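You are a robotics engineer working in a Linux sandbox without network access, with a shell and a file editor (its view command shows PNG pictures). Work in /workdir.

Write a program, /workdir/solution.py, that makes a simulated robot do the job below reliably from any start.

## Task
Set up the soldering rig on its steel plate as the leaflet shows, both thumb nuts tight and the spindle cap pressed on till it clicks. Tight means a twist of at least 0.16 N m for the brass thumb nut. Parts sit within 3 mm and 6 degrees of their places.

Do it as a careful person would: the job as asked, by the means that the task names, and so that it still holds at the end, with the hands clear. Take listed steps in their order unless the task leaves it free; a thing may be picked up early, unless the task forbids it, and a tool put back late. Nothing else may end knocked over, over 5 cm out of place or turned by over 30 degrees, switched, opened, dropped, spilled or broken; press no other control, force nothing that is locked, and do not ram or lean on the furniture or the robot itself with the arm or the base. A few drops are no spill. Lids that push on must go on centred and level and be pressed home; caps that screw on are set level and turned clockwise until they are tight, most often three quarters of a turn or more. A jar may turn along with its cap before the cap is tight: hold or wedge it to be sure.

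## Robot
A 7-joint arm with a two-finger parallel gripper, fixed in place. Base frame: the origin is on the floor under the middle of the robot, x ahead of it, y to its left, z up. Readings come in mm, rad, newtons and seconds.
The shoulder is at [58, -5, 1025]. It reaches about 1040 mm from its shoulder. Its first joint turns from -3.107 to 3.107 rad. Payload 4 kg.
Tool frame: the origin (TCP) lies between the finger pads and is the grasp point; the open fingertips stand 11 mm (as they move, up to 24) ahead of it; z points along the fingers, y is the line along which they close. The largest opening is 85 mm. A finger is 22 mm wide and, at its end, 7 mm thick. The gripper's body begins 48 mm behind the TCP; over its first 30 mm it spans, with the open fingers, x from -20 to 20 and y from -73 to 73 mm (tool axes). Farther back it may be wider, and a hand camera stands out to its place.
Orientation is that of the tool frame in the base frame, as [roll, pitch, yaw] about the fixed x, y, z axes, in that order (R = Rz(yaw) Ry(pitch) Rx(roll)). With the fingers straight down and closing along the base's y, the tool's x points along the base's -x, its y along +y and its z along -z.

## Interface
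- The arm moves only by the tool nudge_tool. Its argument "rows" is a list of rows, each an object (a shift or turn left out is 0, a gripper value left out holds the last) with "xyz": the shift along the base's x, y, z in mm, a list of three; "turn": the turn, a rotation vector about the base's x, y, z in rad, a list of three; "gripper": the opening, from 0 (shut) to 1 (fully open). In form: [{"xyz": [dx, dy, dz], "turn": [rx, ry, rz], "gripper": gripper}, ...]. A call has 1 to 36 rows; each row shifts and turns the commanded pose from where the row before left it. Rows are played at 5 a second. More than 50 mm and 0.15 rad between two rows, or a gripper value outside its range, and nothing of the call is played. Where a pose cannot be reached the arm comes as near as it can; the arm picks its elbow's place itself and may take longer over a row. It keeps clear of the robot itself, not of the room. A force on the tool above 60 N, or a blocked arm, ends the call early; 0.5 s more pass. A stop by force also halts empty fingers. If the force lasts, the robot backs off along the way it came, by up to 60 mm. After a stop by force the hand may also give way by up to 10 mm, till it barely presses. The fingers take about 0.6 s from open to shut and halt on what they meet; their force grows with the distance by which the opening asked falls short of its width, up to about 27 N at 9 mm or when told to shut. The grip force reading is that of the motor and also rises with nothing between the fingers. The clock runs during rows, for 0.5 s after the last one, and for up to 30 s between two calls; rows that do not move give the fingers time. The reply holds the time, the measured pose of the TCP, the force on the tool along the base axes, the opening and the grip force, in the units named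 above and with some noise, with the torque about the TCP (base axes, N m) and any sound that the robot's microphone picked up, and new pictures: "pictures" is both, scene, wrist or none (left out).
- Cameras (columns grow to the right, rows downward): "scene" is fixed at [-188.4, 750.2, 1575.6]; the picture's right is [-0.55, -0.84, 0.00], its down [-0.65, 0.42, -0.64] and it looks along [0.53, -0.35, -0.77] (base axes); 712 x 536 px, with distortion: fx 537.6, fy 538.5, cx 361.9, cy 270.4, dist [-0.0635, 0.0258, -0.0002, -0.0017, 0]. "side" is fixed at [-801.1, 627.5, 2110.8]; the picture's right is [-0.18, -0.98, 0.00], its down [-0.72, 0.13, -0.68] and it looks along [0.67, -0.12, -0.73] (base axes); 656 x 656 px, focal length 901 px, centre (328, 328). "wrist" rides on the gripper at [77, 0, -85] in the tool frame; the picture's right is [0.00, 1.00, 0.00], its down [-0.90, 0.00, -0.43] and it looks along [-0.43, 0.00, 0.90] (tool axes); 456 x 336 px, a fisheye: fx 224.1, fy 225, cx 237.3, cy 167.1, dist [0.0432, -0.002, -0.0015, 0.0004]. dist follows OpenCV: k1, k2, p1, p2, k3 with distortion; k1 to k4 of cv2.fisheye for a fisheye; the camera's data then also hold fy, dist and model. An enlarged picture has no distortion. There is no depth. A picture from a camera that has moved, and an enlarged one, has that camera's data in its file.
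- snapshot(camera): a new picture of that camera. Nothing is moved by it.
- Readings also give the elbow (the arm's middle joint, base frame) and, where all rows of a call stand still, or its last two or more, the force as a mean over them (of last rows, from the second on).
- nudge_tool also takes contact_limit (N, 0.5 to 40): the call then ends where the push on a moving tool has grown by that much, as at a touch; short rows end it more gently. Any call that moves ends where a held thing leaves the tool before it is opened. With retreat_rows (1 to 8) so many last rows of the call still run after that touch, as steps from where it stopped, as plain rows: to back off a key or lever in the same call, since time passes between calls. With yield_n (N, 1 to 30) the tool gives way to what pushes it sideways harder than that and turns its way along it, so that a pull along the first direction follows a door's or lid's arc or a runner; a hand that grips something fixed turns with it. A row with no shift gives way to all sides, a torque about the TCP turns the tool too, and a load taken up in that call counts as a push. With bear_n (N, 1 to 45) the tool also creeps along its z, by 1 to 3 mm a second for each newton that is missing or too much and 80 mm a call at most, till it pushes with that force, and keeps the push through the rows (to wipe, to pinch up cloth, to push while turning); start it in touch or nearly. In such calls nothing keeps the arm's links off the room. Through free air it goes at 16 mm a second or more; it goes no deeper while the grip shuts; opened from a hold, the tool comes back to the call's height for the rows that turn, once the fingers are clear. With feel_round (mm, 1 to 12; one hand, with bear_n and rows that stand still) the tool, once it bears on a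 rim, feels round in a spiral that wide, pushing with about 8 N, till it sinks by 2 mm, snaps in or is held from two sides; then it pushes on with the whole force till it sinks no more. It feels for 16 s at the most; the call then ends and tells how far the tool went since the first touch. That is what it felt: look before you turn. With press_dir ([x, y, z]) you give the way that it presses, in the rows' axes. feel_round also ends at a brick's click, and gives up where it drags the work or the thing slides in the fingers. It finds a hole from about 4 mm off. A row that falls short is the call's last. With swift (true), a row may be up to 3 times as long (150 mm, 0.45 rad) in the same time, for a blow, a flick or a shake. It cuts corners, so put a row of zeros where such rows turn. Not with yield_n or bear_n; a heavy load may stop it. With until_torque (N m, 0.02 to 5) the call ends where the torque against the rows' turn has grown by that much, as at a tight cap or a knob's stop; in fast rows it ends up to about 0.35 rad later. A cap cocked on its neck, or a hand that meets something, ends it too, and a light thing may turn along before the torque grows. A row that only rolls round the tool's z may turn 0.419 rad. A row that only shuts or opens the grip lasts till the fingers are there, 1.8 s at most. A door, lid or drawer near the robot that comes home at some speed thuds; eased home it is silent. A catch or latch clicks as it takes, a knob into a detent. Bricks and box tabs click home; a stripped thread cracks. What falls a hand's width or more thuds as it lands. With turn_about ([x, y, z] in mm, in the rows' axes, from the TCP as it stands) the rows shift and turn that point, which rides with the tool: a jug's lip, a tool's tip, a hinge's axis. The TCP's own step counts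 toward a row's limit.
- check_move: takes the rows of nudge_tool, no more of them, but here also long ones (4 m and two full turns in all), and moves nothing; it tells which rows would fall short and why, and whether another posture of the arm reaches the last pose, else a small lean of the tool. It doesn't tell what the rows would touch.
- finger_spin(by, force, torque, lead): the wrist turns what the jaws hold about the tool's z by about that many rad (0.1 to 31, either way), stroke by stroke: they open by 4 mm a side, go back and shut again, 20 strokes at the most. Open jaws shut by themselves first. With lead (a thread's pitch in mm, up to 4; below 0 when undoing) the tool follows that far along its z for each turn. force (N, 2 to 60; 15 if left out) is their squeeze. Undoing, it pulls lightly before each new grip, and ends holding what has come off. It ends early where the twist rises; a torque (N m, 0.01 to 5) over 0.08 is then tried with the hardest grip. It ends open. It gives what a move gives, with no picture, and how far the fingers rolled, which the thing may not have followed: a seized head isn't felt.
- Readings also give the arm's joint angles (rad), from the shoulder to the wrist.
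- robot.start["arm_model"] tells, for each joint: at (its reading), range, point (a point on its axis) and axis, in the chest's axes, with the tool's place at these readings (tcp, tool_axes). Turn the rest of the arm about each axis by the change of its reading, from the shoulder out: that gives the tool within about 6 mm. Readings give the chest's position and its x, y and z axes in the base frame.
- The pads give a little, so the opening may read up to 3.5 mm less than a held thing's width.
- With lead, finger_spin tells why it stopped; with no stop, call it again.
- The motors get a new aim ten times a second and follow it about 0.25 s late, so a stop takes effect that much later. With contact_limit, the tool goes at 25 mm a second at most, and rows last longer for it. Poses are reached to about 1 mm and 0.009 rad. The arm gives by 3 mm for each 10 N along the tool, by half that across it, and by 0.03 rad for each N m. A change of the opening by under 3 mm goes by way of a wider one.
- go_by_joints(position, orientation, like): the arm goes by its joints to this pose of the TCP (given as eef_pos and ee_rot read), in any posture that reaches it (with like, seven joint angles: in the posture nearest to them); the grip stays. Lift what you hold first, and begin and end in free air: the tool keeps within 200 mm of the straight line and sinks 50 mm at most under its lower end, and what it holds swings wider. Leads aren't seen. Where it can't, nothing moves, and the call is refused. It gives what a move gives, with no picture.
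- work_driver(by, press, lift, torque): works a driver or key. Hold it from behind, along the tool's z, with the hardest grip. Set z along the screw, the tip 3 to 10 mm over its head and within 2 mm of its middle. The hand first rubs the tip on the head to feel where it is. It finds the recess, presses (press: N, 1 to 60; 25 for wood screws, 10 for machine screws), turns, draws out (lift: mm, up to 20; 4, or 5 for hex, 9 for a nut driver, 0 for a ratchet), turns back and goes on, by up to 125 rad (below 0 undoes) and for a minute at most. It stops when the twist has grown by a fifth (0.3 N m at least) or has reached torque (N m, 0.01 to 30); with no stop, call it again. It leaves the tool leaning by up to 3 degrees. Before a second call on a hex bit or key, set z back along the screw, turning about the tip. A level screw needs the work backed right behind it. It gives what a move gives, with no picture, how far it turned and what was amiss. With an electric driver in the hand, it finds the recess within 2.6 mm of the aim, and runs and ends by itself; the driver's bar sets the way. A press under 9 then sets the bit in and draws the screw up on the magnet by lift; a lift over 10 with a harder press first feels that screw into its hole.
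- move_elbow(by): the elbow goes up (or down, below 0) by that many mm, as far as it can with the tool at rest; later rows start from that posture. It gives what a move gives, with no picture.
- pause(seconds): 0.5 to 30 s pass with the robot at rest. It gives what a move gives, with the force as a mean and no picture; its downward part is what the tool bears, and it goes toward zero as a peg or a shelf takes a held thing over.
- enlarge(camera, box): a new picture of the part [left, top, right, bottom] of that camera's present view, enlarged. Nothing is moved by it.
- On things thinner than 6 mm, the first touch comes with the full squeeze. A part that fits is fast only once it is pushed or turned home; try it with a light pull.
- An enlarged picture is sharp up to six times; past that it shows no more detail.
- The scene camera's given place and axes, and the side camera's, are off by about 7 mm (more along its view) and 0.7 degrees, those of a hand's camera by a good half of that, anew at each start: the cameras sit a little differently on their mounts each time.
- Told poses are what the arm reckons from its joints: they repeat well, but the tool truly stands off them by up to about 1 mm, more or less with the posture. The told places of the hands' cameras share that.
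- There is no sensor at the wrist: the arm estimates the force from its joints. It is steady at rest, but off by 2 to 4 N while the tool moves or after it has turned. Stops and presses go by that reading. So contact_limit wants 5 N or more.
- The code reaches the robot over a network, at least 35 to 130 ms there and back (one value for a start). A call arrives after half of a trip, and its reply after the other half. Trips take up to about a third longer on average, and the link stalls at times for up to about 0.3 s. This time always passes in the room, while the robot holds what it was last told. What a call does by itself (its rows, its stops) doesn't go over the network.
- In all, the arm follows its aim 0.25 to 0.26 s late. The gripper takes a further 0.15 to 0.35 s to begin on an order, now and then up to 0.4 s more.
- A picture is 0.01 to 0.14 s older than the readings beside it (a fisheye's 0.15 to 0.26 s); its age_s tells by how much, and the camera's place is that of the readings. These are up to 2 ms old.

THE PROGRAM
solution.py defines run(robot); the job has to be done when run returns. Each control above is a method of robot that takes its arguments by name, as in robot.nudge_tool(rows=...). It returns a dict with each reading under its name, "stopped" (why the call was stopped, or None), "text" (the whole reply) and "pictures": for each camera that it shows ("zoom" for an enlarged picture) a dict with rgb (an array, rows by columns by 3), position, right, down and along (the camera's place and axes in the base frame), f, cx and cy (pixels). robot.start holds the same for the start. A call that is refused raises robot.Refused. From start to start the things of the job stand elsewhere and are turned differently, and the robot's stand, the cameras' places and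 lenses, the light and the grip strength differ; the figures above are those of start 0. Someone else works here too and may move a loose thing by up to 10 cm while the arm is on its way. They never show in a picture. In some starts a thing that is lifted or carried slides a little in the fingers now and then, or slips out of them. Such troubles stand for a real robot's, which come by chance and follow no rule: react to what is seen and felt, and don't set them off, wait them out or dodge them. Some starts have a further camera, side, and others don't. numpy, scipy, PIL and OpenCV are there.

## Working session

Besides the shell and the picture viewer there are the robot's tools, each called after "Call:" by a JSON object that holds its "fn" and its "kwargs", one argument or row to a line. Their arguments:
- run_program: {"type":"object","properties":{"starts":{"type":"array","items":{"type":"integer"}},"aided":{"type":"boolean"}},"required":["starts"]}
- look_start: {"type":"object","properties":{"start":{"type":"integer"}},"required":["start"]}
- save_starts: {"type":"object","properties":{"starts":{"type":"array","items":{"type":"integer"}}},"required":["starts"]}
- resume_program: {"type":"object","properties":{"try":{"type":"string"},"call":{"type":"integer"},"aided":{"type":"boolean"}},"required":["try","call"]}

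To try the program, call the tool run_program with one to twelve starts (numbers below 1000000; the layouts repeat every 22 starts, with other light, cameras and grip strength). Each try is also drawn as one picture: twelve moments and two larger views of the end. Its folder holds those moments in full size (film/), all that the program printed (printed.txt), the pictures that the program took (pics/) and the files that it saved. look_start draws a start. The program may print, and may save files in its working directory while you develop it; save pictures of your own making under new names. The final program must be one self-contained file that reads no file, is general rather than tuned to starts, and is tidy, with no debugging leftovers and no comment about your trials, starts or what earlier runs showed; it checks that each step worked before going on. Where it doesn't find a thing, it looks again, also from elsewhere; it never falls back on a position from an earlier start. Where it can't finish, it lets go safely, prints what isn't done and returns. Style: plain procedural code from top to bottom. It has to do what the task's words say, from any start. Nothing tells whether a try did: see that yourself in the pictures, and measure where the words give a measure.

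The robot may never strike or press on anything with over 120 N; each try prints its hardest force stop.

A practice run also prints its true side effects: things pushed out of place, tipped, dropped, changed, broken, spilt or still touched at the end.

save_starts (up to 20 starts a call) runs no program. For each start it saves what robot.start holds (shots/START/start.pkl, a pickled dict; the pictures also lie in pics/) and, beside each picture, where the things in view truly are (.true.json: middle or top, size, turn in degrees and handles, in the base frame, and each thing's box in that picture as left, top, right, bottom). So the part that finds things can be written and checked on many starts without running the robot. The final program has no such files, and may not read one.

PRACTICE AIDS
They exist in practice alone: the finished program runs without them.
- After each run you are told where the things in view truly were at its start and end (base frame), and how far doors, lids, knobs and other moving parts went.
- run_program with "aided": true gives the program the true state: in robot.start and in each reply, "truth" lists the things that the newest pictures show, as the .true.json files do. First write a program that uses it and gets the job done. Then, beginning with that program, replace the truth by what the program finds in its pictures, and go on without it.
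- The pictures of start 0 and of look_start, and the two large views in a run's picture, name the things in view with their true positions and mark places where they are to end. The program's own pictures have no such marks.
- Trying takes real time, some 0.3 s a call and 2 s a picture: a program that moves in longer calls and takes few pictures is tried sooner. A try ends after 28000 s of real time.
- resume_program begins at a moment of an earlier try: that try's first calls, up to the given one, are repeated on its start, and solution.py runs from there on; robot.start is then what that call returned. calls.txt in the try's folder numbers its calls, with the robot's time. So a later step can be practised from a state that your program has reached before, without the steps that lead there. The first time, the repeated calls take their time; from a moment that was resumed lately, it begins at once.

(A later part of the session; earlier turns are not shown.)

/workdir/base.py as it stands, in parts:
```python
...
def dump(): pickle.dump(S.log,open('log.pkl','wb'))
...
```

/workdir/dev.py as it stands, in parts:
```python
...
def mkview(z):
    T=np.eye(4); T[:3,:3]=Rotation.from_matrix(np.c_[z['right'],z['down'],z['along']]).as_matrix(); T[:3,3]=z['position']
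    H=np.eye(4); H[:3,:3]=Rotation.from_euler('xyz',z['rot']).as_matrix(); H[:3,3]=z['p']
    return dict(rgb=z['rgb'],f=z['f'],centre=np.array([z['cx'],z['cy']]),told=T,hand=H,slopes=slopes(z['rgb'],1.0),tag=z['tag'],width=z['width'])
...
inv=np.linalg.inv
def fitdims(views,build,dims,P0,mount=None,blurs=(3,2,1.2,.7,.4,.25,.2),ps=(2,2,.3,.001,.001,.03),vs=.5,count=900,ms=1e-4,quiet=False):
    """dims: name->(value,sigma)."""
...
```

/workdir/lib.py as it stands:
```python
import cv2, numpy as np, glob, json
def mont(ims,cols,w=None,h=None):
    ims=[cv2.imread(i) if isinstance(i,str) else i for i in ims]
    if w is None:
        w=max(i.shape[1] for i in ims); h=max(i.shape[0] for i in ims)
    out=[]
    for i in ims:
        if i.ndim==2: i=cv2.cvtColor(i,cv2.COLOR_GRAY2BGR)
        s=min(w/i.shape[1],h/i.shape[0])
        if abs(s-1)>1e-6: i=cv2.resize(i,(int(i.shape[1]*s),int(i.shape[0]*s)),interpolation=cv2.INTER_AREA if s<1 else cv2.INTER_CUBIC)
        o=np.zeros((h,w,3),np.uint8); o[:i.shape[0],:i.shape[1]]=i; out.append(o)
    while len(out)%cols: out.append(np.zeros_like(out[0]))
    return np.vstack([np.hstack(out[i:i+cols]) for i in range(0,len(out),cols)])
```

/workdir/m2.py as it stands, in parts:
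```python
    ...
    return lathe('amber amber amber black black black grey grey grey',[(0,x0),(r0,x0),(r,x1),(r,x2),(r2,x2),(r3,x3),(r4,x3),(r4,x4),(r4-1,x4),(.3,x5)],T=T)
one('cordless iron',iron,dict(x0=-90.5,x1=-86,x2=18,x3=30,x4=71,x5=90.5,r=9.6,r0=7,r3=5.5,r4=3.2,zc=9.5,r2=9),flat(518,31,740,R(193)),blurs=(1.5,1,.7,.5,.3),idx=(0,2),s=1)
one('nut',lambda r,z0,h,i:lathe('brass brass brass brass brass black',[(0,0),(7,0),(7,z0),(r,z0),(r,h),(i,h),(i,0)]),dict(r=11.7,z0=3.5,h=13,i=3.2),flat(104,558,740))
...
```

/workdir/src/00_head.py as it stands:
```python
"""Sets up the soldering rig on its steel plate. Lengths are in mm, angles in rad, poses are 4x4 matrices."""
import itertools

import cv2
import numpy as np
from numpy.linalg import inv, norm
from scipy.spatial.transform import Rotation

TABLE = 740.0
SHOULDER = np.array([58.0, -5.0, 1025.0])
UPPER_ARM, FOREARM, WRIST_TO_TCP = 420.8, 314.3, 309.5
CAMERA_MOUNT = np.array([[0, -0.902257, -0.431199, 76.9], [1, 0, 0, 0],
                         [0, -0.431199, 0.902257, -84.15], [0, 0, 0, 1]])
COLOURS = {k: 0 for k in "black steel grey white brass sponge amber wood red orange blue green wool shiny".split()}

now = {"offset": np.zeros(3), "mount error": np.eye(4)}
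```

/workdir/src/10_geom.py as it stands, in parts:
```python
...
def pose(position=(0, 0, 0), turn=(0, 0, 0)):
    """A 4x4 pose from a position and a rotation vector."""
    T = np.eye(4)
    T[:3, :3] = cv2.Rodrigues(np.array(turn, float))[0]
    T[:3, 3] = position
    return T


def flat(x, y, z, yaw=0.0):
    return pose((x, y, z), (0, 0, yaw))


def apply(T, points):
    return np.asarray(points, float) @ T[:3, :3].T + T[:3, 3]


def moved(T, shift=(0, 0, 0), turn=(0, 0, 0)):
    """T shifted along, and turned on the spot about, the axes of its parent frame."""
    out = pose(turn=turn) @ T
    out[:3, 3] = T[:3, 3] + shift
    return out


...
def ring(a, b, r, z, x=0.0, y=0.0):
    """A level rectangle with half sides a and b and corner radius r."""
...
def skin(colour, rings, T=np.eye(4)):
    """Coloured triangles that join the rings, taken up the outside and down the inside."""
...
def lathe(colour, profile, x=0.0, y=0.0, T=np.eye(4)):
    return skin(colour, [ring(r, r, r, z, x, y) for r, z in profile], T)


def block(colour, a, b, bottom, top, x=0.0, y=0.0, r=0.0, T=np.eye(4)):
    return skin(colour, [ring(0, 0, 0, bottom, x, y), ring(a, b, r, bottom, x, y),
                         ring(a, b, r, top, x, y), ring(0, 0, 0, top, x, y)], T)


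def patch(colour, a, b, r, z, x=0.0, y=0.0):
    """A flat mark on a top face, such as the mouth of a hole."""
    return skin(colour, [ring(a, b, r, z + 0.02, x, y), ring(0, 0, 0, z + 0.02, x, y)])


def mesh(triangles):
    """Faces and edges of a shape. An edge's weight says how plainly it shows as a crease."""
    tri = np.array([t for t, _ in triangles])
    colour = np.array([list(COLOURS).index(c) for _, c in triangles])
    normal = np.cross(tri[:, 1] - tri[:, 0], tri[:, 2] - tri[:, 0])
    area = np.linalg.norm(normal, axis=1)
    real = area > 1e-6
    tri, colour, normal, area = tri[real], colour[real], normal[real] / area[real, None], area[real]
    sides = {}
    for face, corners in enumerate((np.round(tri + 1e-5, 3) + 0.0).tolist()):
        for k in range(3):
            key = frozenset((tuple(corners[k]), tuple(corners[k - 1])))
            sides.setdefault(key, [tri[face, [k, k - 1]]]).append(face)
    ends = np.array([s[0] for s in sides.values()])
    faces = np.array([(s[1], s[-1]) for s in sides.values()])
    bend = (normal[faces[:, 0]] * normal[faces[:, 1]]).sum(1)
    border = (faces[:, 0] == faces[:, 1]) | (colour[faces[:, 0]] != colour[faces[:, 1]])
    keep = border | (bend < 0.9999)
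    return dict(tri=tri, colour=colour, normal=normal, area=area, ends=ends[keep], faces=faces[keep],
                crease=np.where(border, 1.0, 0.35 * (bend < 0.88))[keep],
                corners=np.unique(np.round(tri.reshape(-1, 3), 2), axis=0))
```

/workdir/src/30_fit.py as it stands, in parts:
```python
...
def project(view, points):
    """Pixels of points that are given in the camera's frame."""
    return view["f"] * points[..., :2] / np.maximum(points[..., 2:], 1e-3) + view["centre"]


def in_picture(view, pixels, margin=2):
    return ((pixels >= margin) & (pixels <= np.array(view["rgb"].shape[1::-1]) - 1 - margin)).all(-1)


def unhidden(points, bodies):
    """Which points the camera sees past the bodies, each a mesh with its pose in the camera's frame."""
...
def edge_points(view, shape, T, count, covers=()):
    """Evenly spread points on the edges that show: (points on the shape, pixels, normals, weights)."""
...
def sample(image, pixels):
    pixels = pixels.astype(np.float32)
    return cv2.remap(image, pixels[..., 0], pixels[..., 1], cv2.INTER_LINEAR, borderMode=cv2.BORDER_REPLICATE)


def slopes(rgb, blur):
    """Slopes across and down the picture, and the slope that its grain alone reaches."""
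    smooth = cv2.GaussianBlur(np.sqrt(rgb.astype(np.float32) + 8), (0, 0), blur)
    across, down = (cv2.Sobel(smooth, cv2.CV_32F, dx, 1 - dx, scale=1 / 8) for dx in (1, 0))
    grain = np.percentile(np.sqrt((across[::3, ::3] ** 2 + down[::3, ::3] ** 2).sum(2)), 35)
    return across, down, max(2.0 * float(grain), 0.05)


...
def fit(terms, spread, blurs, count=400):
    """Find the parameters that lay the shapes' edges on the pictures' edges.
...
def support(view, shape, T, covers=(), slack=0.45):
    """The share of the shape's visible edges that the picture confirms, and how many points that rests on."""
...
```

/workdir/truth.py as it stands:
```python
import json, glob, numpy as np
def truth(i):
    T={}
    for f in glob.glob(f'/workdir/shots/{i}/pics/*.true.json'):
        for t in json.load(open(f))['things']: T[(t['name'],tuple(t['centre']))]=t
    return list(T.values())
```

```bash
cd /workdir; cat > src/15_parts.py <<'E'
# ---------------------------------------------------------------- the parts, each in its own frame, standing on z = 0

STUDS = [(-100.0, -48.0), (24.0, -48.0)]
PLATE_TOP = 10.0


def plate_shape():
    t = PLATE_TOP
    faces = block("steel", 120, 88, 0, t, r=8)
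    for x, y in STUDS:
        faces += lathe("steel shiny shiny shiny", [(3, t), (3, 40), (3, 48.8), (2, 50.7), (0, 50.7)], x, y)
    for x in (22, 54):
        faces += lathe("steel shiny shiny", [(3, t), (3, 15.5), (1.85, 17.5), (0, 17.5)], x, 72)
    for x, outer in ((-8, 26.6), (62, 20.05)):
        faces += lathe("steel", [(outer, t), (outer, 16.2), (outer - 1.3, 16.2), (outer - 3, 14.5), (outer - 3, t)], x, 22)
    faces += lathe("steel shiny shiny black", [(10, t), (10, 24.3), (5.45, 24.3), (4.25, 23.1), (4.25, t)], 86, -44)
    frame = ((30.3, 2.5, t), (30.3, 2.5, 14), (29, 1, 14), (27.5, 0, 12.5), (27.5, 0, t))
    return faces + skin("steel", [ring(a, a, r, z, -84, 22) for a, r, z in frame])


def carrier_shape():
    faces = block("green", 75, 28, 0, 5.8)
    for i in (1, -1):
        faces += patch("any", 3.6, 3.6, 3.6, 5.8, 62 * i)
        for k, (a, b, x, y) in itertools.product((1, -1), ((5, 4.5, 51.3, 11.7), (10, 1.6, 30, 26.4))):
            levels = ((a, b, 5.8), (a - 0.9, b - 0.9, 9), (0, 0, 9))
            faces += skin("green", [ring(u, v, 0, z, x * i, y * k) for u, v, z in levels])
    return faces


def board_shape():
    return (block("blue", 46, 24.5, 0, 0.8) + block("tinned", 11, 5.5, 0.8, 2.4, -25, 14.5)
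            + block("black", 7.1, 7.1, 0.8, 1.5, -25, -2) + block("tinned", 5.9, 6.4, 0.8, 2.2, 30, 12.5))


def clamp_shape():
    nose = [ring(3, 6.95, 0, 13.7, -4.8), ring(0.95, 6.1, 0, 23, -2.85), ring(0, 0, 0, 23, -2.85)]
    return (block("red", 11.35, 6.95, 0, 7.8, 2.35) + patch("any", 3.8, 3.8, 3.8, 7.8)
            + skin("red", nose, pose(turn=(0, np.pi / 2, 0))))


def cradle_shape():
    faces = block("grey", 40, 14, 0, 7.8)
    for i in (1, -1):
        faces += patch("any", 3.6, 3.6, 3.6, 7.8, 16 * i)
        for k in (1, -1):
            foot = ring(3.05, 7, 0, 7.8, 34.15 * i, 7 * k)
            top = np.c_[foot[:, :2], 22 + 13.4 * np.abs(foot[:, 1]) / 14]
            faces += skin("grey", [foot, top, 0 * top + top.mean(0)])
    return faces


def dish_shape():
    levels = ((0, 0), (27.1, 0), (27.1, 12.5), (26.3, 12.5), (24.9, 11), (24.9, 1.9), (0, 1.9))
    return skin("grey", [ring(a, a, max(a - 21.9, 0), z) for a, z in levels])


def iron_shape():
    along = pose((0, 0, 9.5), (0, np.pi / 2, 0))
    angles = np.pi / 8 + np.arange(8) * np.pi / 4
    handle = [np.c_[r * np.cos(angles), r * np.sin(angles), np.full(8, x)]
              for r, x in ((0, -90), (7.8, -90), (10.28, -86), (10.28, 15.5), (0, 15.5))]
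    front = [(9, 15.5), (5.8, 27.4), (3.2, 27.4), (3.2, 70.5), (2.2, 70.5), (0.3, 91)]
    return skin("amber", handle, along) + lathe("black black shiny shiny shiny", front, T=along)


def fingertip(width):
    """How far the fingertips stand ahead of the TCP at this opening."""
    return np.sqrt(57.5 ** 2 - (width / 2 - 5.5) ** 2) - 33.2


def pad_shape():
    """A finger's pad: its gripping face is z = 0 and its tip is y = 0."""
    levels = ((0, 0, 0), (11, 18.75, 0), (11, 18.75, 1.55), (11, 18.75, 6.65), (0, 0, 6.65))
    return skin("black black steel steel", [ring(a, b, min(a, 1), z, 0, 18.75) for a, b, z in levels])


def pad_pose(width, side):
    return flat(0, 0, 0, (1 - side) * np.pi / 2) @ pose((0, width / 2, fingertip(width)), (-np.pi / 2, 0, 0))


SHAPES = {name: mesh(faces) for name, faces in {
    "plate": plate_shape(),
    "spacer": lathe("black", [(3.45, 1), (4.5, 0), (8, 0), (8, 18), (4.5, 18), (3.45, 17), (3.45, 1)]),
    "carrier": carrier_shape(),
    "board": board_shape(),
    "clamp": clamp_shape(),
    "nut": lathe("brass brass brass brass brass any",
                 [(3.35, 0), (7, 0), (7, 3.3), (12, 3.3), (12, 12.7), (3.35, 12.7), (3.35, 0)]),
    "cradle": cradle_shape(),
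    "dish": dish_shape(),
    "jar": lathe("white white orange white white white white",
                 [(0, 0), (16.9, 0), (16.9, 6), (16.9, 25), (16.9, 26.2), (17.3, 26.2), (17.3, 38), (0, 39.5)]),
    "tin": lathe("grey grey grey wool wool", [(0, 0), (23.1, 0), (23.1, 22.7), (21.5, 22.7), (19, 26.7), (0, 30)]),
    "sponge": block("sponge", 23.5, 23.5, 0, 16.5, r=3.8),
    "spindle": lathe("shiny", [(0, 0), (3.9, 0), (3.9, 10.2), (8, 10.2), (8, 13.4), (4, 13.4), (4, 51.3),
                               (2.85, 53.6), (0, 53.6)]),
    "spool": lathe("blue blue blue shiny blue blue blue any any",
                   [(4.6, 0), (25, 0), (25, 2.4), (21.2, 2.4), (21.2, 25.6), (25, 25.6), (25, 28), (5.5, 28),
                    (4.6, 27), (4.6, 0)]),
    "cap": lathe("black", [(0, 0), (9, 0), (9, 12), (0, 13.5)]),
    "iron": iron_shape(),
    "pad": pad_shape()}.items()}


E
sed -i 's/"black steel grey white brass sponge amber wood red orange blue green wool shiny"/"black steel grey white brass sponge amber wood red orange blue green wool shiny tinned any"/' src/00_head.py
sed -i 's/np.array(\[t for t, _ in triangles\])/np.array([t for t, _ in triangles])/' src/10_geom.py
cat > d2.py <<'E'
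import pickle, glob, json, time, sys, os
from lib import mont
from truth import truth
for _f in sorted(glob.glob('/workdir/src/[0-9]*.py')): exec(compile(open(_f).read(),_f,'exec'))
np.set_printoptions(precision=2, suppress=True, linewidth=200)
R=np.radians
def load(path):
    L=pickle.load(open(path,'rb'))
    for v in L: v['slopes']=slopes(v['rgb'],1.0)
    return L
def survey_log(i): return load(glob.glob(f'/workdir/runs/0[01][089]_start{i}/log.pkl')[0] if i!=8 and i!=0 else f'/workdir/runs/{"009" if i==8 else "008"}_start{i}/log.pkl')
NAMES={'steel base plate':'plate','green carrier plate':'carrier','blue repair board':'board','black spacer':'spacer','red toe clamp':'clamp','reel spindle':'spindle','blue solder spool':'spool','square steel dish':'dish','yellow tip sponge':'sponge','brass wool tin':'tin','shut flux jar':'jar','grey iron cradle':'cradle','cordless iron':'iron','brass thumb nut':'nut'}
def true_pose(t):
    n=NAMES[t['name']]; T=flat(t['centre'][0],t['centre'][1],t['foot_top_z'][0],R(t['yaw']))
    if n=='clamp': T=T@flat(0,0,0,np.pi)@flat(-7,0,0)
    if n=='iron': T=T@flat(0,0,0,np.pi)
    return n,T
def true_poses(i): return [true_pose(t)+(t['tilt'],) for t in truth(i%22)]
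def draw(view,items,scale=1,covers=(),img=None,gain=1):
    im=np.clip(view['rgb'][...,::-1]*float(gain),0,255).astype('u1').copy() if img is None else img
    if scale!=1 and img is None: im=cv2.resize(im,None,fx=scale,fy=scale,interpolation=cv2.INTER_CUBIC)
    for shape,T in items:
        p,px,n,w=edge_points(view,shape,T,300,covers)
        for q,ww in zip(px,w): cv2.circle(im,tuple(int(v) for v in np.round(((q+.5)*scale-.5)*16)),10,(255,0,255) if ww>.5 else (255,255,0),-1,cv2.LINE_AA,4)
    return im
def six(x): return pose(x[:3],x[3:6])
E
cat > t1.py <<'E'
from d2 import *
out=[]
for i in (2,8,11,5):
    L=survey_log(i); F=[v for v in L if v['tag']=='fing']
    terms=[(v,SHAPES['pad'],(lambda x,v=v,s=s: inv(CAMERA_MOUNT@six(x))@pad_pose(v['width']+x[6],s)),()) for v in F for s in (1,-1)]
    x=fit(terms,np.array([5,5,5,.007,.007,.007,.3]),(6,4,3,2,1.5,1,.7,.5,.3,.2))
    print(i,x[:3],np.degrees(x[3:6]),x[6],[round(support(t[0],t[1],t[2](x))[0],2) for t in terms])
    out.append(draw(F[1],[(t[1],t[2](x)) for t in terms[2:]],1.5,gain=2)[60:520])
cv2.imwrite('pics/a.png',mont(out,2))
E
python t1.py
```

```text
2 [1.43 1.65 3.56] [ 0.05 -0.43  0.31] 0.480943683287245 [0.63, 0.71, 0.7, 0.72]
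8 [-5.67  2.22 -8.35] [-0.    0.2   0.16] 0.3881670971653641 [0.65, 0.65, 0.75, 0.77]
11 [-3.17 -0.87 -3.33] [ 0.34  0.38 -0.64] 0.06115059761059478 [0.63, 0.67, 0.69, 0.74]
5 [1.11 0.95 3.96] [ 0.03 -0.18  0.11] 0.41868207637208155 [0.71, 0.76, 0.71, 0.74]
```

View /workdir/pics/a.png

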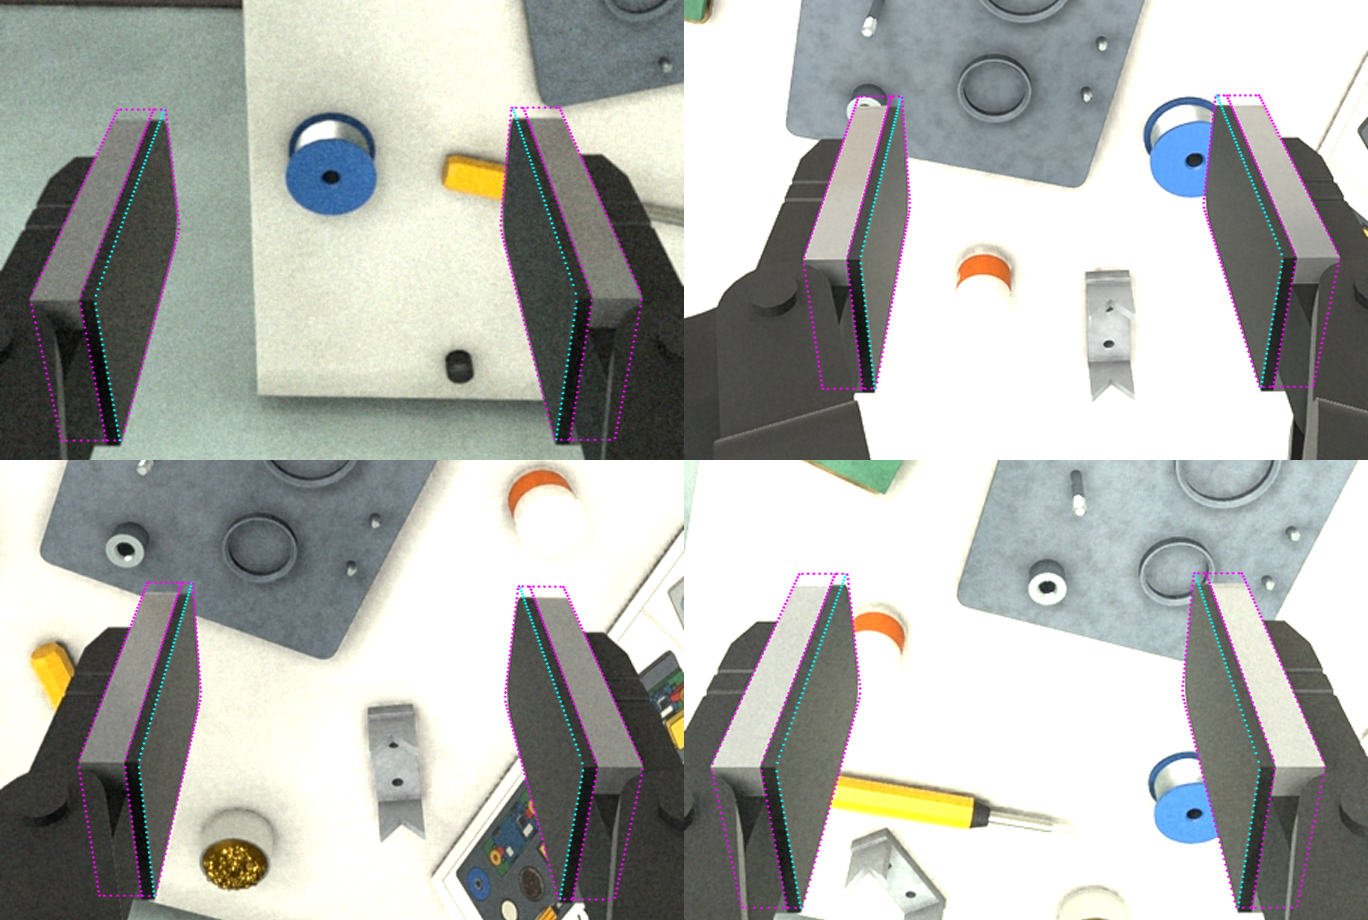

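```bash
cd /workdir; cat > t1.py <<'E'
from dev import *
MOUNT=np.array([[0, -0.902257, -0.431199, 76.9], [1, 0, 0, 0],[0, -0.431199, 0.902257, -84.15], [0, 0, 0, 1]])
V=[mkview(z) for r in ('006','007') for z in pickle.load(open(f'runs/{r}_start8/log.pkl','rb')) if z['tag']=='fing']; m=np.load('mount8.npy')
def fingers(w,tip,L,a,b,y0,x0,r,h):
    out=[]
    for s in (1,-1):
        T=pose((x0,y0,0))@flat(0,0,0,(1-s)*np.pi/2)@pose((0,w/2,tip),(-np.pi/2,0,0))
        def rg(z):
            A=ring(h,L/2,r,z,0,L/2); B=ring(h,L/2,0,z,0,L/2); A[:18]=B[:18]; return A
        out+=skin('black black grey grey',[ring(0,0,0,0,0,L/2),rg(0),rg(a),rg(b),ring(0,0,0,b,0,L/2)],T)
    return out
out=[]
for v in V:
    w=v['width']; tip=-33.2+np.sqrt(57.5**2-(w/2-5.5)**2)
    if w<1: continue
    H=v['told']@inv(MOUNT)
    print(w,round(tip,2),end=' ')
    sh,Ts,_=fitdims([v],fingers,dict(w=(w,1),tip=(tip,2),L=(37.5,2),a=(1.5,.3),b=(6.65,.5),y0=(0,1),x0=(0,.001),r=(4,2),h=(11,.001)),H,m,blurs=(1.5,1,.8,.6,.4,.3,.2,.15),ps=[1e-5]*6,vs=1e-4,quiet=False)
    out.append(draw(v,[(sh,Ts[0])],img=np.clip(v['rgb'][...,::-1]*1.8,0,255).astype('u1')))
cv2.imwrite('pics/a.png',mont([out[k] for k in (2,3,-2,-1)],4))
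E
python t1.py | grep -v pose
```

```text
85.3 10.69 w=85.53 tip=11.59 L=37.54 a=1.53 b=6.62 y0=0.05 x0=-0.00 r=4.90 h=11.00
60.1 18.8 w=60.39 tip=19.55 L=37.46 a=1.55 b=6.61 y0=0.06 x0=0.00 r=5.00 h=11.00
34.0 23.14 w=34.31 tip=23.81 L=37.42 a=1.56 b=6.61 y0=0.06 x0=0.00 r=4.99 h=11.00
13.2 24.29 w=13.31 tip=24.95 L=37.47 a=1.56 b=6.59 y0=0.10 x0=0.00 r=5.05 h=11.00
85.3 10.69 w=85.69 tip=11.53 L=37.49 a=1.54 b=6.61 y0=0.05 x0=-0.00 r=5.03 h=11.00
59.2 19.01 w=59.53 tip=19.74 L=37.49 a=1.56 b=6.60 y0=0.06 x0=0.00 r=5.09 h=11.00
42.4 22.12 w=42.46 tip=22.85 L=37.44 a=1.57 b=6.61 y0=0.05 x0=0.00 r=5.03 h=11.00
25.2 23.86 w=25.42 tip=24.45 L=37.43 a=1.59 b=6.62 y0=0.08 x0=0.00 r=4.93 h=11.00
12.4 24.3 w=12.44 tip=24.99 L=37.51 a=1.56 b=6.59 y0=0.07 x0=0.00 r=5.06 h=11.00
```

View /workdir/pics/a.png

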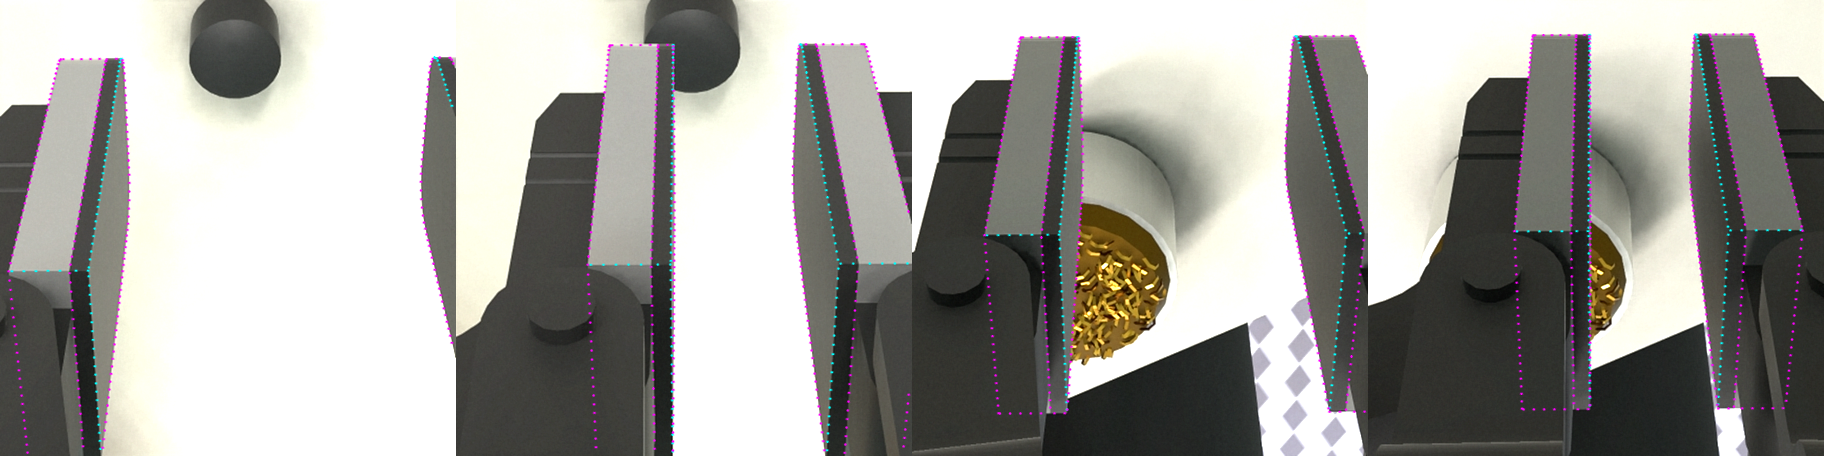

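```bash
cd /workdir; python - <<'E'
s=open('src/15_parts.py').read()
s=s.replace("- 33.2","- 32.5")
s=s.replace('''    levels = ((0, 0, 0), (11, 18.75, 0), (11, 18.75, 1.55), (11, 18.75, 6.65), (0, 0, 6.65))
    return skin("black black steel steel", [ring(a, b, min(a, 1), z, 0, 18.75) for a, b, z in levels])
''','''    rims = [np.r_[ring(11, 18.75, 0, z, 0, 18.75)[:18], ring(11, 18.75, 5, z, 0, 18.75)[18:]] for z in (0, 1.55, 6.6)]
    return skin("black black steel steel", [ring(0, 0, 0, 0, 0, 18.75), *rims, ring(0, 0, 0, 6.6, 0, 18.75)])
''').replace("pose((0, width / 2, fingertip(width))","pose((0, width / 2 + 0.12, fingertip(width))")
open('src/15_parts.py','w').write(s)
E
cat >> d2.py <<'E'
def calib_truth(i,L):
    F=[v for v in L if v['tag']=='fing']; S=[v for v in L if v['tag']=='survey']
    P=[T for n,T,_ in true_poses(i) if n=='plate'][0]
    tf=[(v,SHAPES['pad'],(lambda x,v=v,s=s: inv(CAMERA_MOUNT@six(x))@pad_pose(v['width']+x[6],s)),()) for v in F for s in (1,-1)]
    tp=[(v,SHAPES['plate'],(lambda x,v=v: inv(v['told']@six(x))@moved(P,x[7:10],(0,0,x[10]))),()) for v in S+F]
    x=fit(tf+tp,np.array([5,5,5,.007,.007,.007,.15,3,3,.7,.02]),(6,4,3,2,1.5,1,.7,.5,.3,.2))
    return x
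E
cat > t1.py <<'E'
from d2 import *
res={}
for i in range(20):
    L=survey_log(i); t=time.time(); x=calib_truth(i,L); M=six(x); S=[v for v in L if v['tag']=='survey']
    errs=[]; P=[]
    for n,T,tilt in true_poses(i):
        if tilt>5: continue
        terms=[(v,SHAPES[n],(lambda y,v=v: inv(v['told']@M)@moved(T,y[:3],(0,0,y[3]))),()) for v in S if in_picture(v,project(v,apply(inv(v['told']@M),T[:3,3])),-20)]
        y=fit(terms,np.array([2,2,1,.02]),(1.5,1,.7,.5),150); errs.append(y); P.append((n,moved(T,y[:3],(0,0,y[3]))))
    errs=np.array(errs); res[i]=(M,P)
    print(i,x[:3],np.degrees(x[3:6]),round(x[6],2),x[7:10],'parts',errs[:,:3].mean(0),errs[:,:3].std(0),round(time.time()-t,1))
pickle.dump(res,open('calib.pkl','wb'))
E
python t1.py
```

```text
0 [-0.61  1.01 -2.83] [ 0.17  0.04 -0.13] 0.06 [ 0.39 -0.95 -0.16] parts [ 0.46 -0.3  -0.06] [0.29 0.42 0.29] 2.8
1 [ 0.85 -1.24 -6.36] [ 0.08  0.14 -0.31] -0.01 [ 1.41  0.14 -0.37] parts [ 1.14  0.39 -0.25] [0.46 0.41 0.43] 2.8
2 [1.49 1.07 4.54] [-0.13 -0.45  0.34] 0.12 [-0.36  1.14  0.61] parts [-0.11  1.05 -0.14] [0.43 0.48 0.29] 2.4
3 [-0.38 -2.45  5.36] [ 0.2 -0.1  0.2] 0.02 [-0.83  0.6  -0.02] parts [-0.75  0.77 -0.17] [0.36 0.31 0.39] 2.5
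4 [-1.02  1.7  -0.74] [-0.05  0.31  0.11] 0.0 [-0.41 -0.91 -0.4 ] parts [-0.67 -0.69 -0.28] [0.4  0.29 0.44] 2.2
5 [1.04 0.23 5.02] [-0.23 -0.15  0.09] 0.06 [-0.89 -0.13  0.31] parts [-0.92 -0.32  0.14] [0.46 0.39 0.44] 2.2
6 [-0.4  -2.21  3.12] [0.32 0.12 0.3 ] 0.07 [-0.49  0.64 -0.33] parts [-0.44  0.61 -0.04] [0.43 0.6  0.38] 2.2
7 [-0.58  1.55  3.45] [0.1  0.05 0.24] -0.06 [-0.08 -1.26 -0.69] parts [ 0.13 -1.03 -0.46] [0.53 0.41 0.39] 2.2
8 [-5.77  1.94 -7.49] [0.01 0.26 0.18] 0.07 [0.24 0.7  0.34] parts [-0.14  0.6  -0.09] [0.39 0.4  0.42] 2.4
9 [ 5.68 -1.01  3.66] [-0.12 -0.04 -0.09] -0.07 [-1.57  0.29 -0.17] parts [-1.45  0.31 -0.34] [0.32 0.35 0.4 ] 2.3
10 [ 1.21 -2.45 -0.53] [-0.21  0.47  0.03] -0.15 [ 0.89 -0.82  0.32] parts [ 0.1  -1.18 -0.26] [0.47 0.47 0.31] 2.3
11 [-3.18 -1.24 -2.78] [ 0.31  0.38 -0.64] -0.1 [-0.38 -0.4  -0.51] parts [-0.62 -0.39 -0.44] [0.5  0.4  0.38] 2.2
12 [ 1.23 -1.61  0.79] [-0.15  0.29  0.23] 0.0 [-1.15 -0.14  0.71] parts [-1.   -0.12  0.26] [0.51 0.42 0.36] 2.4
13 [-1.11  0.19  4.8 ] [-0.28 -0.1  -0.42] -0.13 [-0.63  1.68 -0.01] parts [-0.89  1.66 -0.35] [0.44 0.4  0.68] 2.7
14 [-3.8  -1.67 -9.33] [-0.26  0.4  -0.23] -0.03 [-0.38  0.72  0.18] parts [-0.59  0.38 -0.35] [0.37 0.45 0.5 ] 2.4
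15 [-3.69 -3.75  0.06] [-0.17 -0.24  0.12] -0.06 [-0.1   0.4  -0.36] parts [-0.29  0.2  -0.27] [0.53 0.65 0.31] 2.4
16 [-4.16 -0.33 -0.87] [-0.67  0.38 -0.39] 0.08 [-0.16  0.39  0.22] parts [-0.26  0.52  0.2 ] [0.33 0.41 0.41] 2.4
17 [-1.43 -3.14 -7.6 ] [ 0.06 -0.01  0.34] -0.07 [-0.27  1.62  0.11] parts [ 0.05  1.34 -0.32] [0.37 0.41 0.36] 2.4
18 [ 2.22 -0.88 -4.9 ] [-0.17 -0.11  0.31] 0.06 [ 1.18  1.19 -0.  ] parts [ 0.81  0.99 -0.11] [0.5  0.44 0.39] 2.5
19 [ 1.76  1.47 -1.57] [0.35 0.04 0.15] 0.0 [-1.52  1.19 -0.62] parts [-1.52  0.96 -0.53] [0.49 0.52 0.23] 2.2
```

```bash
cd /workdir; cat > t1.py <<'E'
from d2 import *
res=pickle.load(open('calib.pkl','rb'))
rng=np.random.default_rng(0)
def spots(shape,n):
    k=rng.choice(len(shape['area']),n,p=shape['area']/shape['area'].sum()); w=rng.dirichlet([1,1,1],n)
    return (shape['tri'][k]*w[...,None]).sum(1),shape['normal'][k],shape['colour'][k]
def paper(rgb):
    s=cv2.resize(rgb,None,fx=.25,fy=.25,interpolation=cv2.INTER_AREA).astype('f4'); 
    lo=cv2.erode(s.min(2),np.ones((5,5))); 
    pick=lo>=np.percentile(lo,92)*0.93
    return np.median(s[pick],0)
data={}; C=list(COLOURS)
for i in range(20):
    L=survey_log(i); M,P=res[i]; S=[v for v in L if v['tag']=='survey']
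    W=np.array([paper(v['rgb']) for v in S]); 
    if i<3: print(W.astype(int).tolist())
    print(i,np.median(W,0),np.log(np.median(W/W[:,1:2],0)),'grain',round(np.median([v['slopes'][2] for v in S]),3))
    for v,w in zip(S,W):
        img=cv2.GaussianBlur(v['rgb'].astype('f4'),(0,0),1)/w
        for n,T in P:
            Tc=inv(v['told']@M)@T
            if not in_picture(v,project(v,Tc[:3,3]),10): continue
            p,nr,c=spots(SHAPES[n],300); q=apply(Tc,p); px=project(v,q)
            ok=((nr@Tc[:3,:3].T*q).sum(1)<-.3*norm(q,axis=1))&in_picture(v,px)&unhidden(q,[(SHAPES[n],Tc)])
            col=sample(img,px[None])[0]
            for cc in set(c[ok]):
                for top in (0,1):
                    m=ok&(c==cc)&((nr[:,2]>.5)==top)
                    if m.sum()>3: data.setdefault((n,C[cc],top),[]).append(np.r_[np.median(col[m],0),i])
for k in sorted(data,key=lambda k:(k[1],k[0])):
    d=np.array(data[k]); l=np.log(d[:,:3]+.05); f=np.c_[l.mean(1),l[:,0]-l[:,1],l[:,2]-l[:,1]]
    if len(d)>5: print(k,len(d),'rgb',np.median(d[:,:3],0),'L',np.percentile(f[:,0],[3,50,97]),'r-g',np.percentile(f[:,1],[3,50,97]),'b-g',np.percentile(f[:,2],[3,50,97]))
E
python t1.py
```

```text
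[[181, 183, 175], [175, 176, 168], [173, 173, 165], [170, 171, 164], [165, 166, 159], [179, 179, 170], [200, 202, 194], [189, 190, 182], [193, 194, 186], [172, 174, 167], [189, 190, 182], [181, 182, 174], [162, 167, 174], [195, 195, 187], [188, 189, 181]]
0 [181. 182. 174.] [-0.01  0.   -0.04] grain 0.06
[[173, 172, 152], [161, 159, 141], [156, 155, 137], [160, 159, 140], [155, 154, 136], [149, 147, 129], [164, 162, 144], [161, 159, 141], [174, 171, 151], [157, 155, 138], [165, 163, 144], [156, 153, 136], [170, 167, 149], [182, 179, 159], [179, 176, 156]]
1 [161. 159. 141.] [ 0.01  0.   -0.12] grain 0.066
[[104, 115, 108], [130, 132, 120], [121, 122, 111], [126, 127, 127], [134, 135, 124], [132, 134, 122], [132, 133, 130], [147, 147, 135], [139, 139, 128], [101, 111, 105], [150, 150, 138], [153, 153, 140], [86, 93, 91], [157, 157, 144], [154, 154, 141]]
2 [132. 134. 127.] [-0.01  0.   -0.08] grain 0.132
3 [194. 197. 192.] [-0.02  0.   -0.03] grain 0.07
4 [178. 182. 171.] [-0.01  0.   -0.05] grain 0.112
5 [206. 207. 190.] [ 0.    0.   -0.09] grain 0.094
6 [185. 184. 174.] [ 0.    0.   -0.06] grain 0.063
7 [162. 161. 153.] [ 0.01  0.   -0.05] grain 0.068
8 [196. 192. 180.] [ 0.02  0.   -0.07] grain 0.061
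9 [177. 174. 166.] [ 0.02  0.   -0.07] grain 0.1
10 [211. 214. 196.] [-0.01  0.   -0.09] grain 0.084
11 [160. 157. 147.] [ 0.02  0.   -0.07] grain 0.098
12 [188. 182. 162.] [ 0.03  0.   -0.12] grain 0.121
13 [197. 194. 180.] [ 0.01  0.   -0.08] grain 0.114
14 [183. 182. 167.] [ 0.01  0.   -0.09] grain 0.111
15 [187. 190. 189.] [-0.02  0.   -0.06] grain 0.094
16 [173. 177. 166.] [-0.03  0.   -0.07] grain 0.121
17 [172. 172. 163.] [ 0.    0.   -0.06] grain 0.103
18 [203. 192. 168.] [ 0.06  0.   -0.13] grain 0.116
19 [170. 173. 156.] [-0.01  0.   -0.1 ] grain 0.093
('iron', 'amber', 0) 31 rgb [0.74 0.57 0.22] L [-0.92 -0.67 -0.52] r-g [0.23 0.26 0.28] b-g [-0.96 -0.78 -0.63]
('iron', 'amber', 1) 38 rgb [1.02 0.78 0.2 ] L [-0.67 -0.51 -0.35] r-g [0.23 0.26 0.28] b-g [-1.47 -1.19 -0.86]
('clamp', 'any', 1) 95 rgb [0.44 0.22 0.17] L [-1.58 -1.18 -0.81] r-g [0.31 0.62 1.05] b-g [-0.32 -0.21 -0.11]
('cradle', 'any', 1) 11 rgb [0.37 0.39 0.4 ] L [-0.95 -0.83 -0.69] r-g [-0.05 -0.03 -0.01] b-g [0.03 0.03 0.05]
('nut', 'any', 0) 27 rgb [0.38 0.3  0.09] L [-1.57 -1.26 -1.12] r-g [0.18 0.23 0.3 ] b-g [-1.22 -0.99 -0.58]
('spool', 'any', 0) 17 rgb [0.15 0.19 0.23] L [-1.73 -1.4  -1.12] r-g [-0.36 -0.15 -0.06] b-g [0.05 0.18 0.39]
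('board', 'black', 1) 36 rgb [0.3  0.31 0.33] L [-1.16 -1.03 -0.88] r-g [-0.1  -0.03 -0.01] b-g [0.02 0.04 0.13]
('iron', 'black', 0) 10 rgb [0.25 0.25 0.24] L [-1.36 -1.23 -0.97] r-g [-0.04 -0.    0.1 ] b-g [-0.2  -0.03  0.03]
('iron', 'black', 1) 25 rgb [0.26 0.26 0.23] L [-1.4  -1.17 -0.94] r-g [-0.05 -0.01  0.13] b-g [-0.35 -0.04  0.02]
('spacer', 'black', 1) 113 rgb [0.29 0.29 0.29] L [-1.29 -1.08 -0.92] r-g [-0.04 -0.02  0.  ] b-g [-0.03  0.02  0.04]
('spacer', 'black', 0) 78 rgb [0.21 0.21 0.21] L [-2.15 -1.35 -1.18] r-g [-0.02 -0.01  0.12] b-g [-0.14 -0.01  0.01]
('board', 'blue', 1) 48 rgb [0.34 0.47 0.62] L [-0.8  -0.67 -0.42] r-g [-0.41 -0.3  -0.17] b-g [0.18 0.24 0.28]
('spool', 'blue', 1) 47 rgb [0.27 0.47 0.76] L [-0.81 -0.66 -0.55] r-g [-0.5  -0.47 -0.4 ] b-g [0.42 0.45 0.46]
('spool', 'blue', 0) 31 rgb [0.33 0.42 0.57] L [-0.91 -0.74 -0.49] r-g [-0.33 -0.21 -0.11] b-g [0.17 0.25 0.32]
('nut', 'brass', 0) 24 rgb [0.66 0.54 0.3 ] L [-1.1  -0.63 -0.46] r-g [0.14 0.18 0.27] b-g [-0.85 -0.54 -0.32]
('nut', 'brass', 1) 42 rgb [0.82 0.65 0.22] L [-0.86 -0.6  -0.02] r-g [0.09 0.2  0.22] b-g [-1.01 -0.91 -0.7 ]
('carrier', 'green', 0) 73 rgb [0.24 0.36 0.29] L [-1.28 -1.06 -0.82] r-g [-0.44 -0.38 -0.23] b-g [-0.28 -0.19 -0.16]
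('carrier', 'green', 1) 79 rgb [0.32 0.5  0.41] L [-0.88 -0.79 -0.57] r-g [-0.43 -0.38 -0.34] b-g [-0.24 -0.17 -0.14]
('cradle', 'grey', 0) 37 rgb [0.5  0.52 0.53] L [-0.71 -0.56 -0.48] r-g [-0.04 -0.03 -0.01] b-g [0.01 0.03 0.04]
('cradle', 'grey', 1) 40 rgb [0.62 0.64 0.67] L [-0.5  -0.37 -0.29] r-g [-0.05 -0.03 -0.03] b-g [0.03 0.05 0.05]
('dish', 'grey', 0) 49 rgb [0.59 0.6  0.6 ] L [-0.7  -0.43 -0.3 ] r-g [-0.05 -0.02  0.01] b-g [-0.02  0.    0.02]
('dish', 'grey', 1) 54 rgb [0.73 0.77 0.78] L [-0.38 -0.21  0.1 ] r-g [-0.06 -0.04 -0.01] b-g [-0.    0.01  0.05]
('tin', 'grey', 0) 42 rgb [0.7  0.7  0.68] L [-0.39 -0.3  -0.19] r-g [-0.01 -0.    0.01] b-g [-0.03 -0.02 -0.02]
('tin', 'grey', 1) 42 rgb [0.56 0.55 0.51] L [-0.69 -0.53 -0.38] r-g [-0.02  0.01  0.05] b-g [-0.14 -0.06 -0.03]
('jar', 'orange', 0) 47 rgb [0.69 0.39 0.21] L [-1.01 -0.82 -0.63] r-g [0.33 0.54 0.63] b-g [-0.69 -0.48 -0.23]
('clamp', 'red', 1) 100 rgb [0.82 0.28 0.23] L [-1.13 -0.84 -0.55] r-g [0.81 0.99 1.1 ] b-g [-0.22 -0.17 -0.13]
('clamp', 'red', 0) 23 rgb [0.53 0.22 0.14] L [-1.41 -1.18 -1.  ] r-g [0.63 0.76 0.94] b-g [-0.44 -0.34 -0.22]
('iron', 'shiny', 0) 23 rgb [0.59 0.58 0.56] L [-0.65 -0.46 -0.2 ] r-g [-0.03  0.01  0.02] b-g [-0.05 -0.03 -0.01]
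('iron', 'shiny', 1) 30 rgb [0.63 0.63 0.62] L [-0.58 -0.39 -0.  ] r-g [-0.03 -0.01  0.01] b-g [-0.05 -0.02  0.01]
('spindle', 'shiny', 1) 45 rgb [0.65 0.67 0.67] L [-0.59 -0.34  0.28] r-g [-0.05 -0.03  0.  ] b-g [-0.01  0.02  0.06]
('spindle', 'shiny', 0) 42 rgb [0.66 0.66 0.66] L [-0.53 -0.34  0.02] r-g [-0.02 -0.    0.02] b-g [-0.04 -0.    0.04]
('spool', 'shiny', 0) 37 rgb [0.52 0.56 0.59] L [-0.79 -0.5   0.07] r-g [-0.09 -0.07 -0.02] b-g [0.01 0.05 0.14]
('sponge', 'sponge', 1) 47 rgb [0.97 0.85 0.37] L [-0.38 -0.32 -0.27] r-g [0.12 0.13 0.13] b-g [-0.78 -0.76 -0.73]
('sponge', 'sponge', 0) 27 rgb [0.65 0.57 0.27] L [-0.83 -0.67 -0.55] r-g [0.1  0.13 0.15] b-g [-0.75 -0.68 -0.52]
('plate', 'steel', 1) 53 rgb [0.43 0.47 0.52] L [-0.76 -0.65 -0.5 ] r-g [-0.09 -0.07 -0.05] b-g [0.08 0.09 0.1 ]
('plate', 'steel', 0) 12 rgb [0.26 0.29 0.33] L [-1.18 -1.07 -0.87] r-g [-0.09 -0.08 -0.04] b-g [0.05 0.09 0.1 ]
('board', 'tinned', 1) 44 rgb [0.94 0.97 1.  ] L [-0.27  0.02  0.32] r-g [-0.07 -0.03 -0.  ] b-g [0.01 0.03 0.07]
('jar', 'white', 0) 47 rgb [0.79 0.73 0.7 ] L [-0.4  -0.23 -0.05] r-g [0.01 0.05 0.13] b-g [-0.07 -0.04 -0.01]
('jar', 'white', 1) 51 rgb [1.01 1.02 1.02] L [-0.09  0.06  0.17] r-g [-0.02 -0.01 -0.  ] b-g [-0.02 -0.    0.  ]
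('tin', 'wool', 1) 44 rgb [0.41 0.33 0.11] L [-1.31 -1.2  -1.1 ] r-g [0.14 0.2  0.24] b-g [-1.04 -0.88 -0.72]
```

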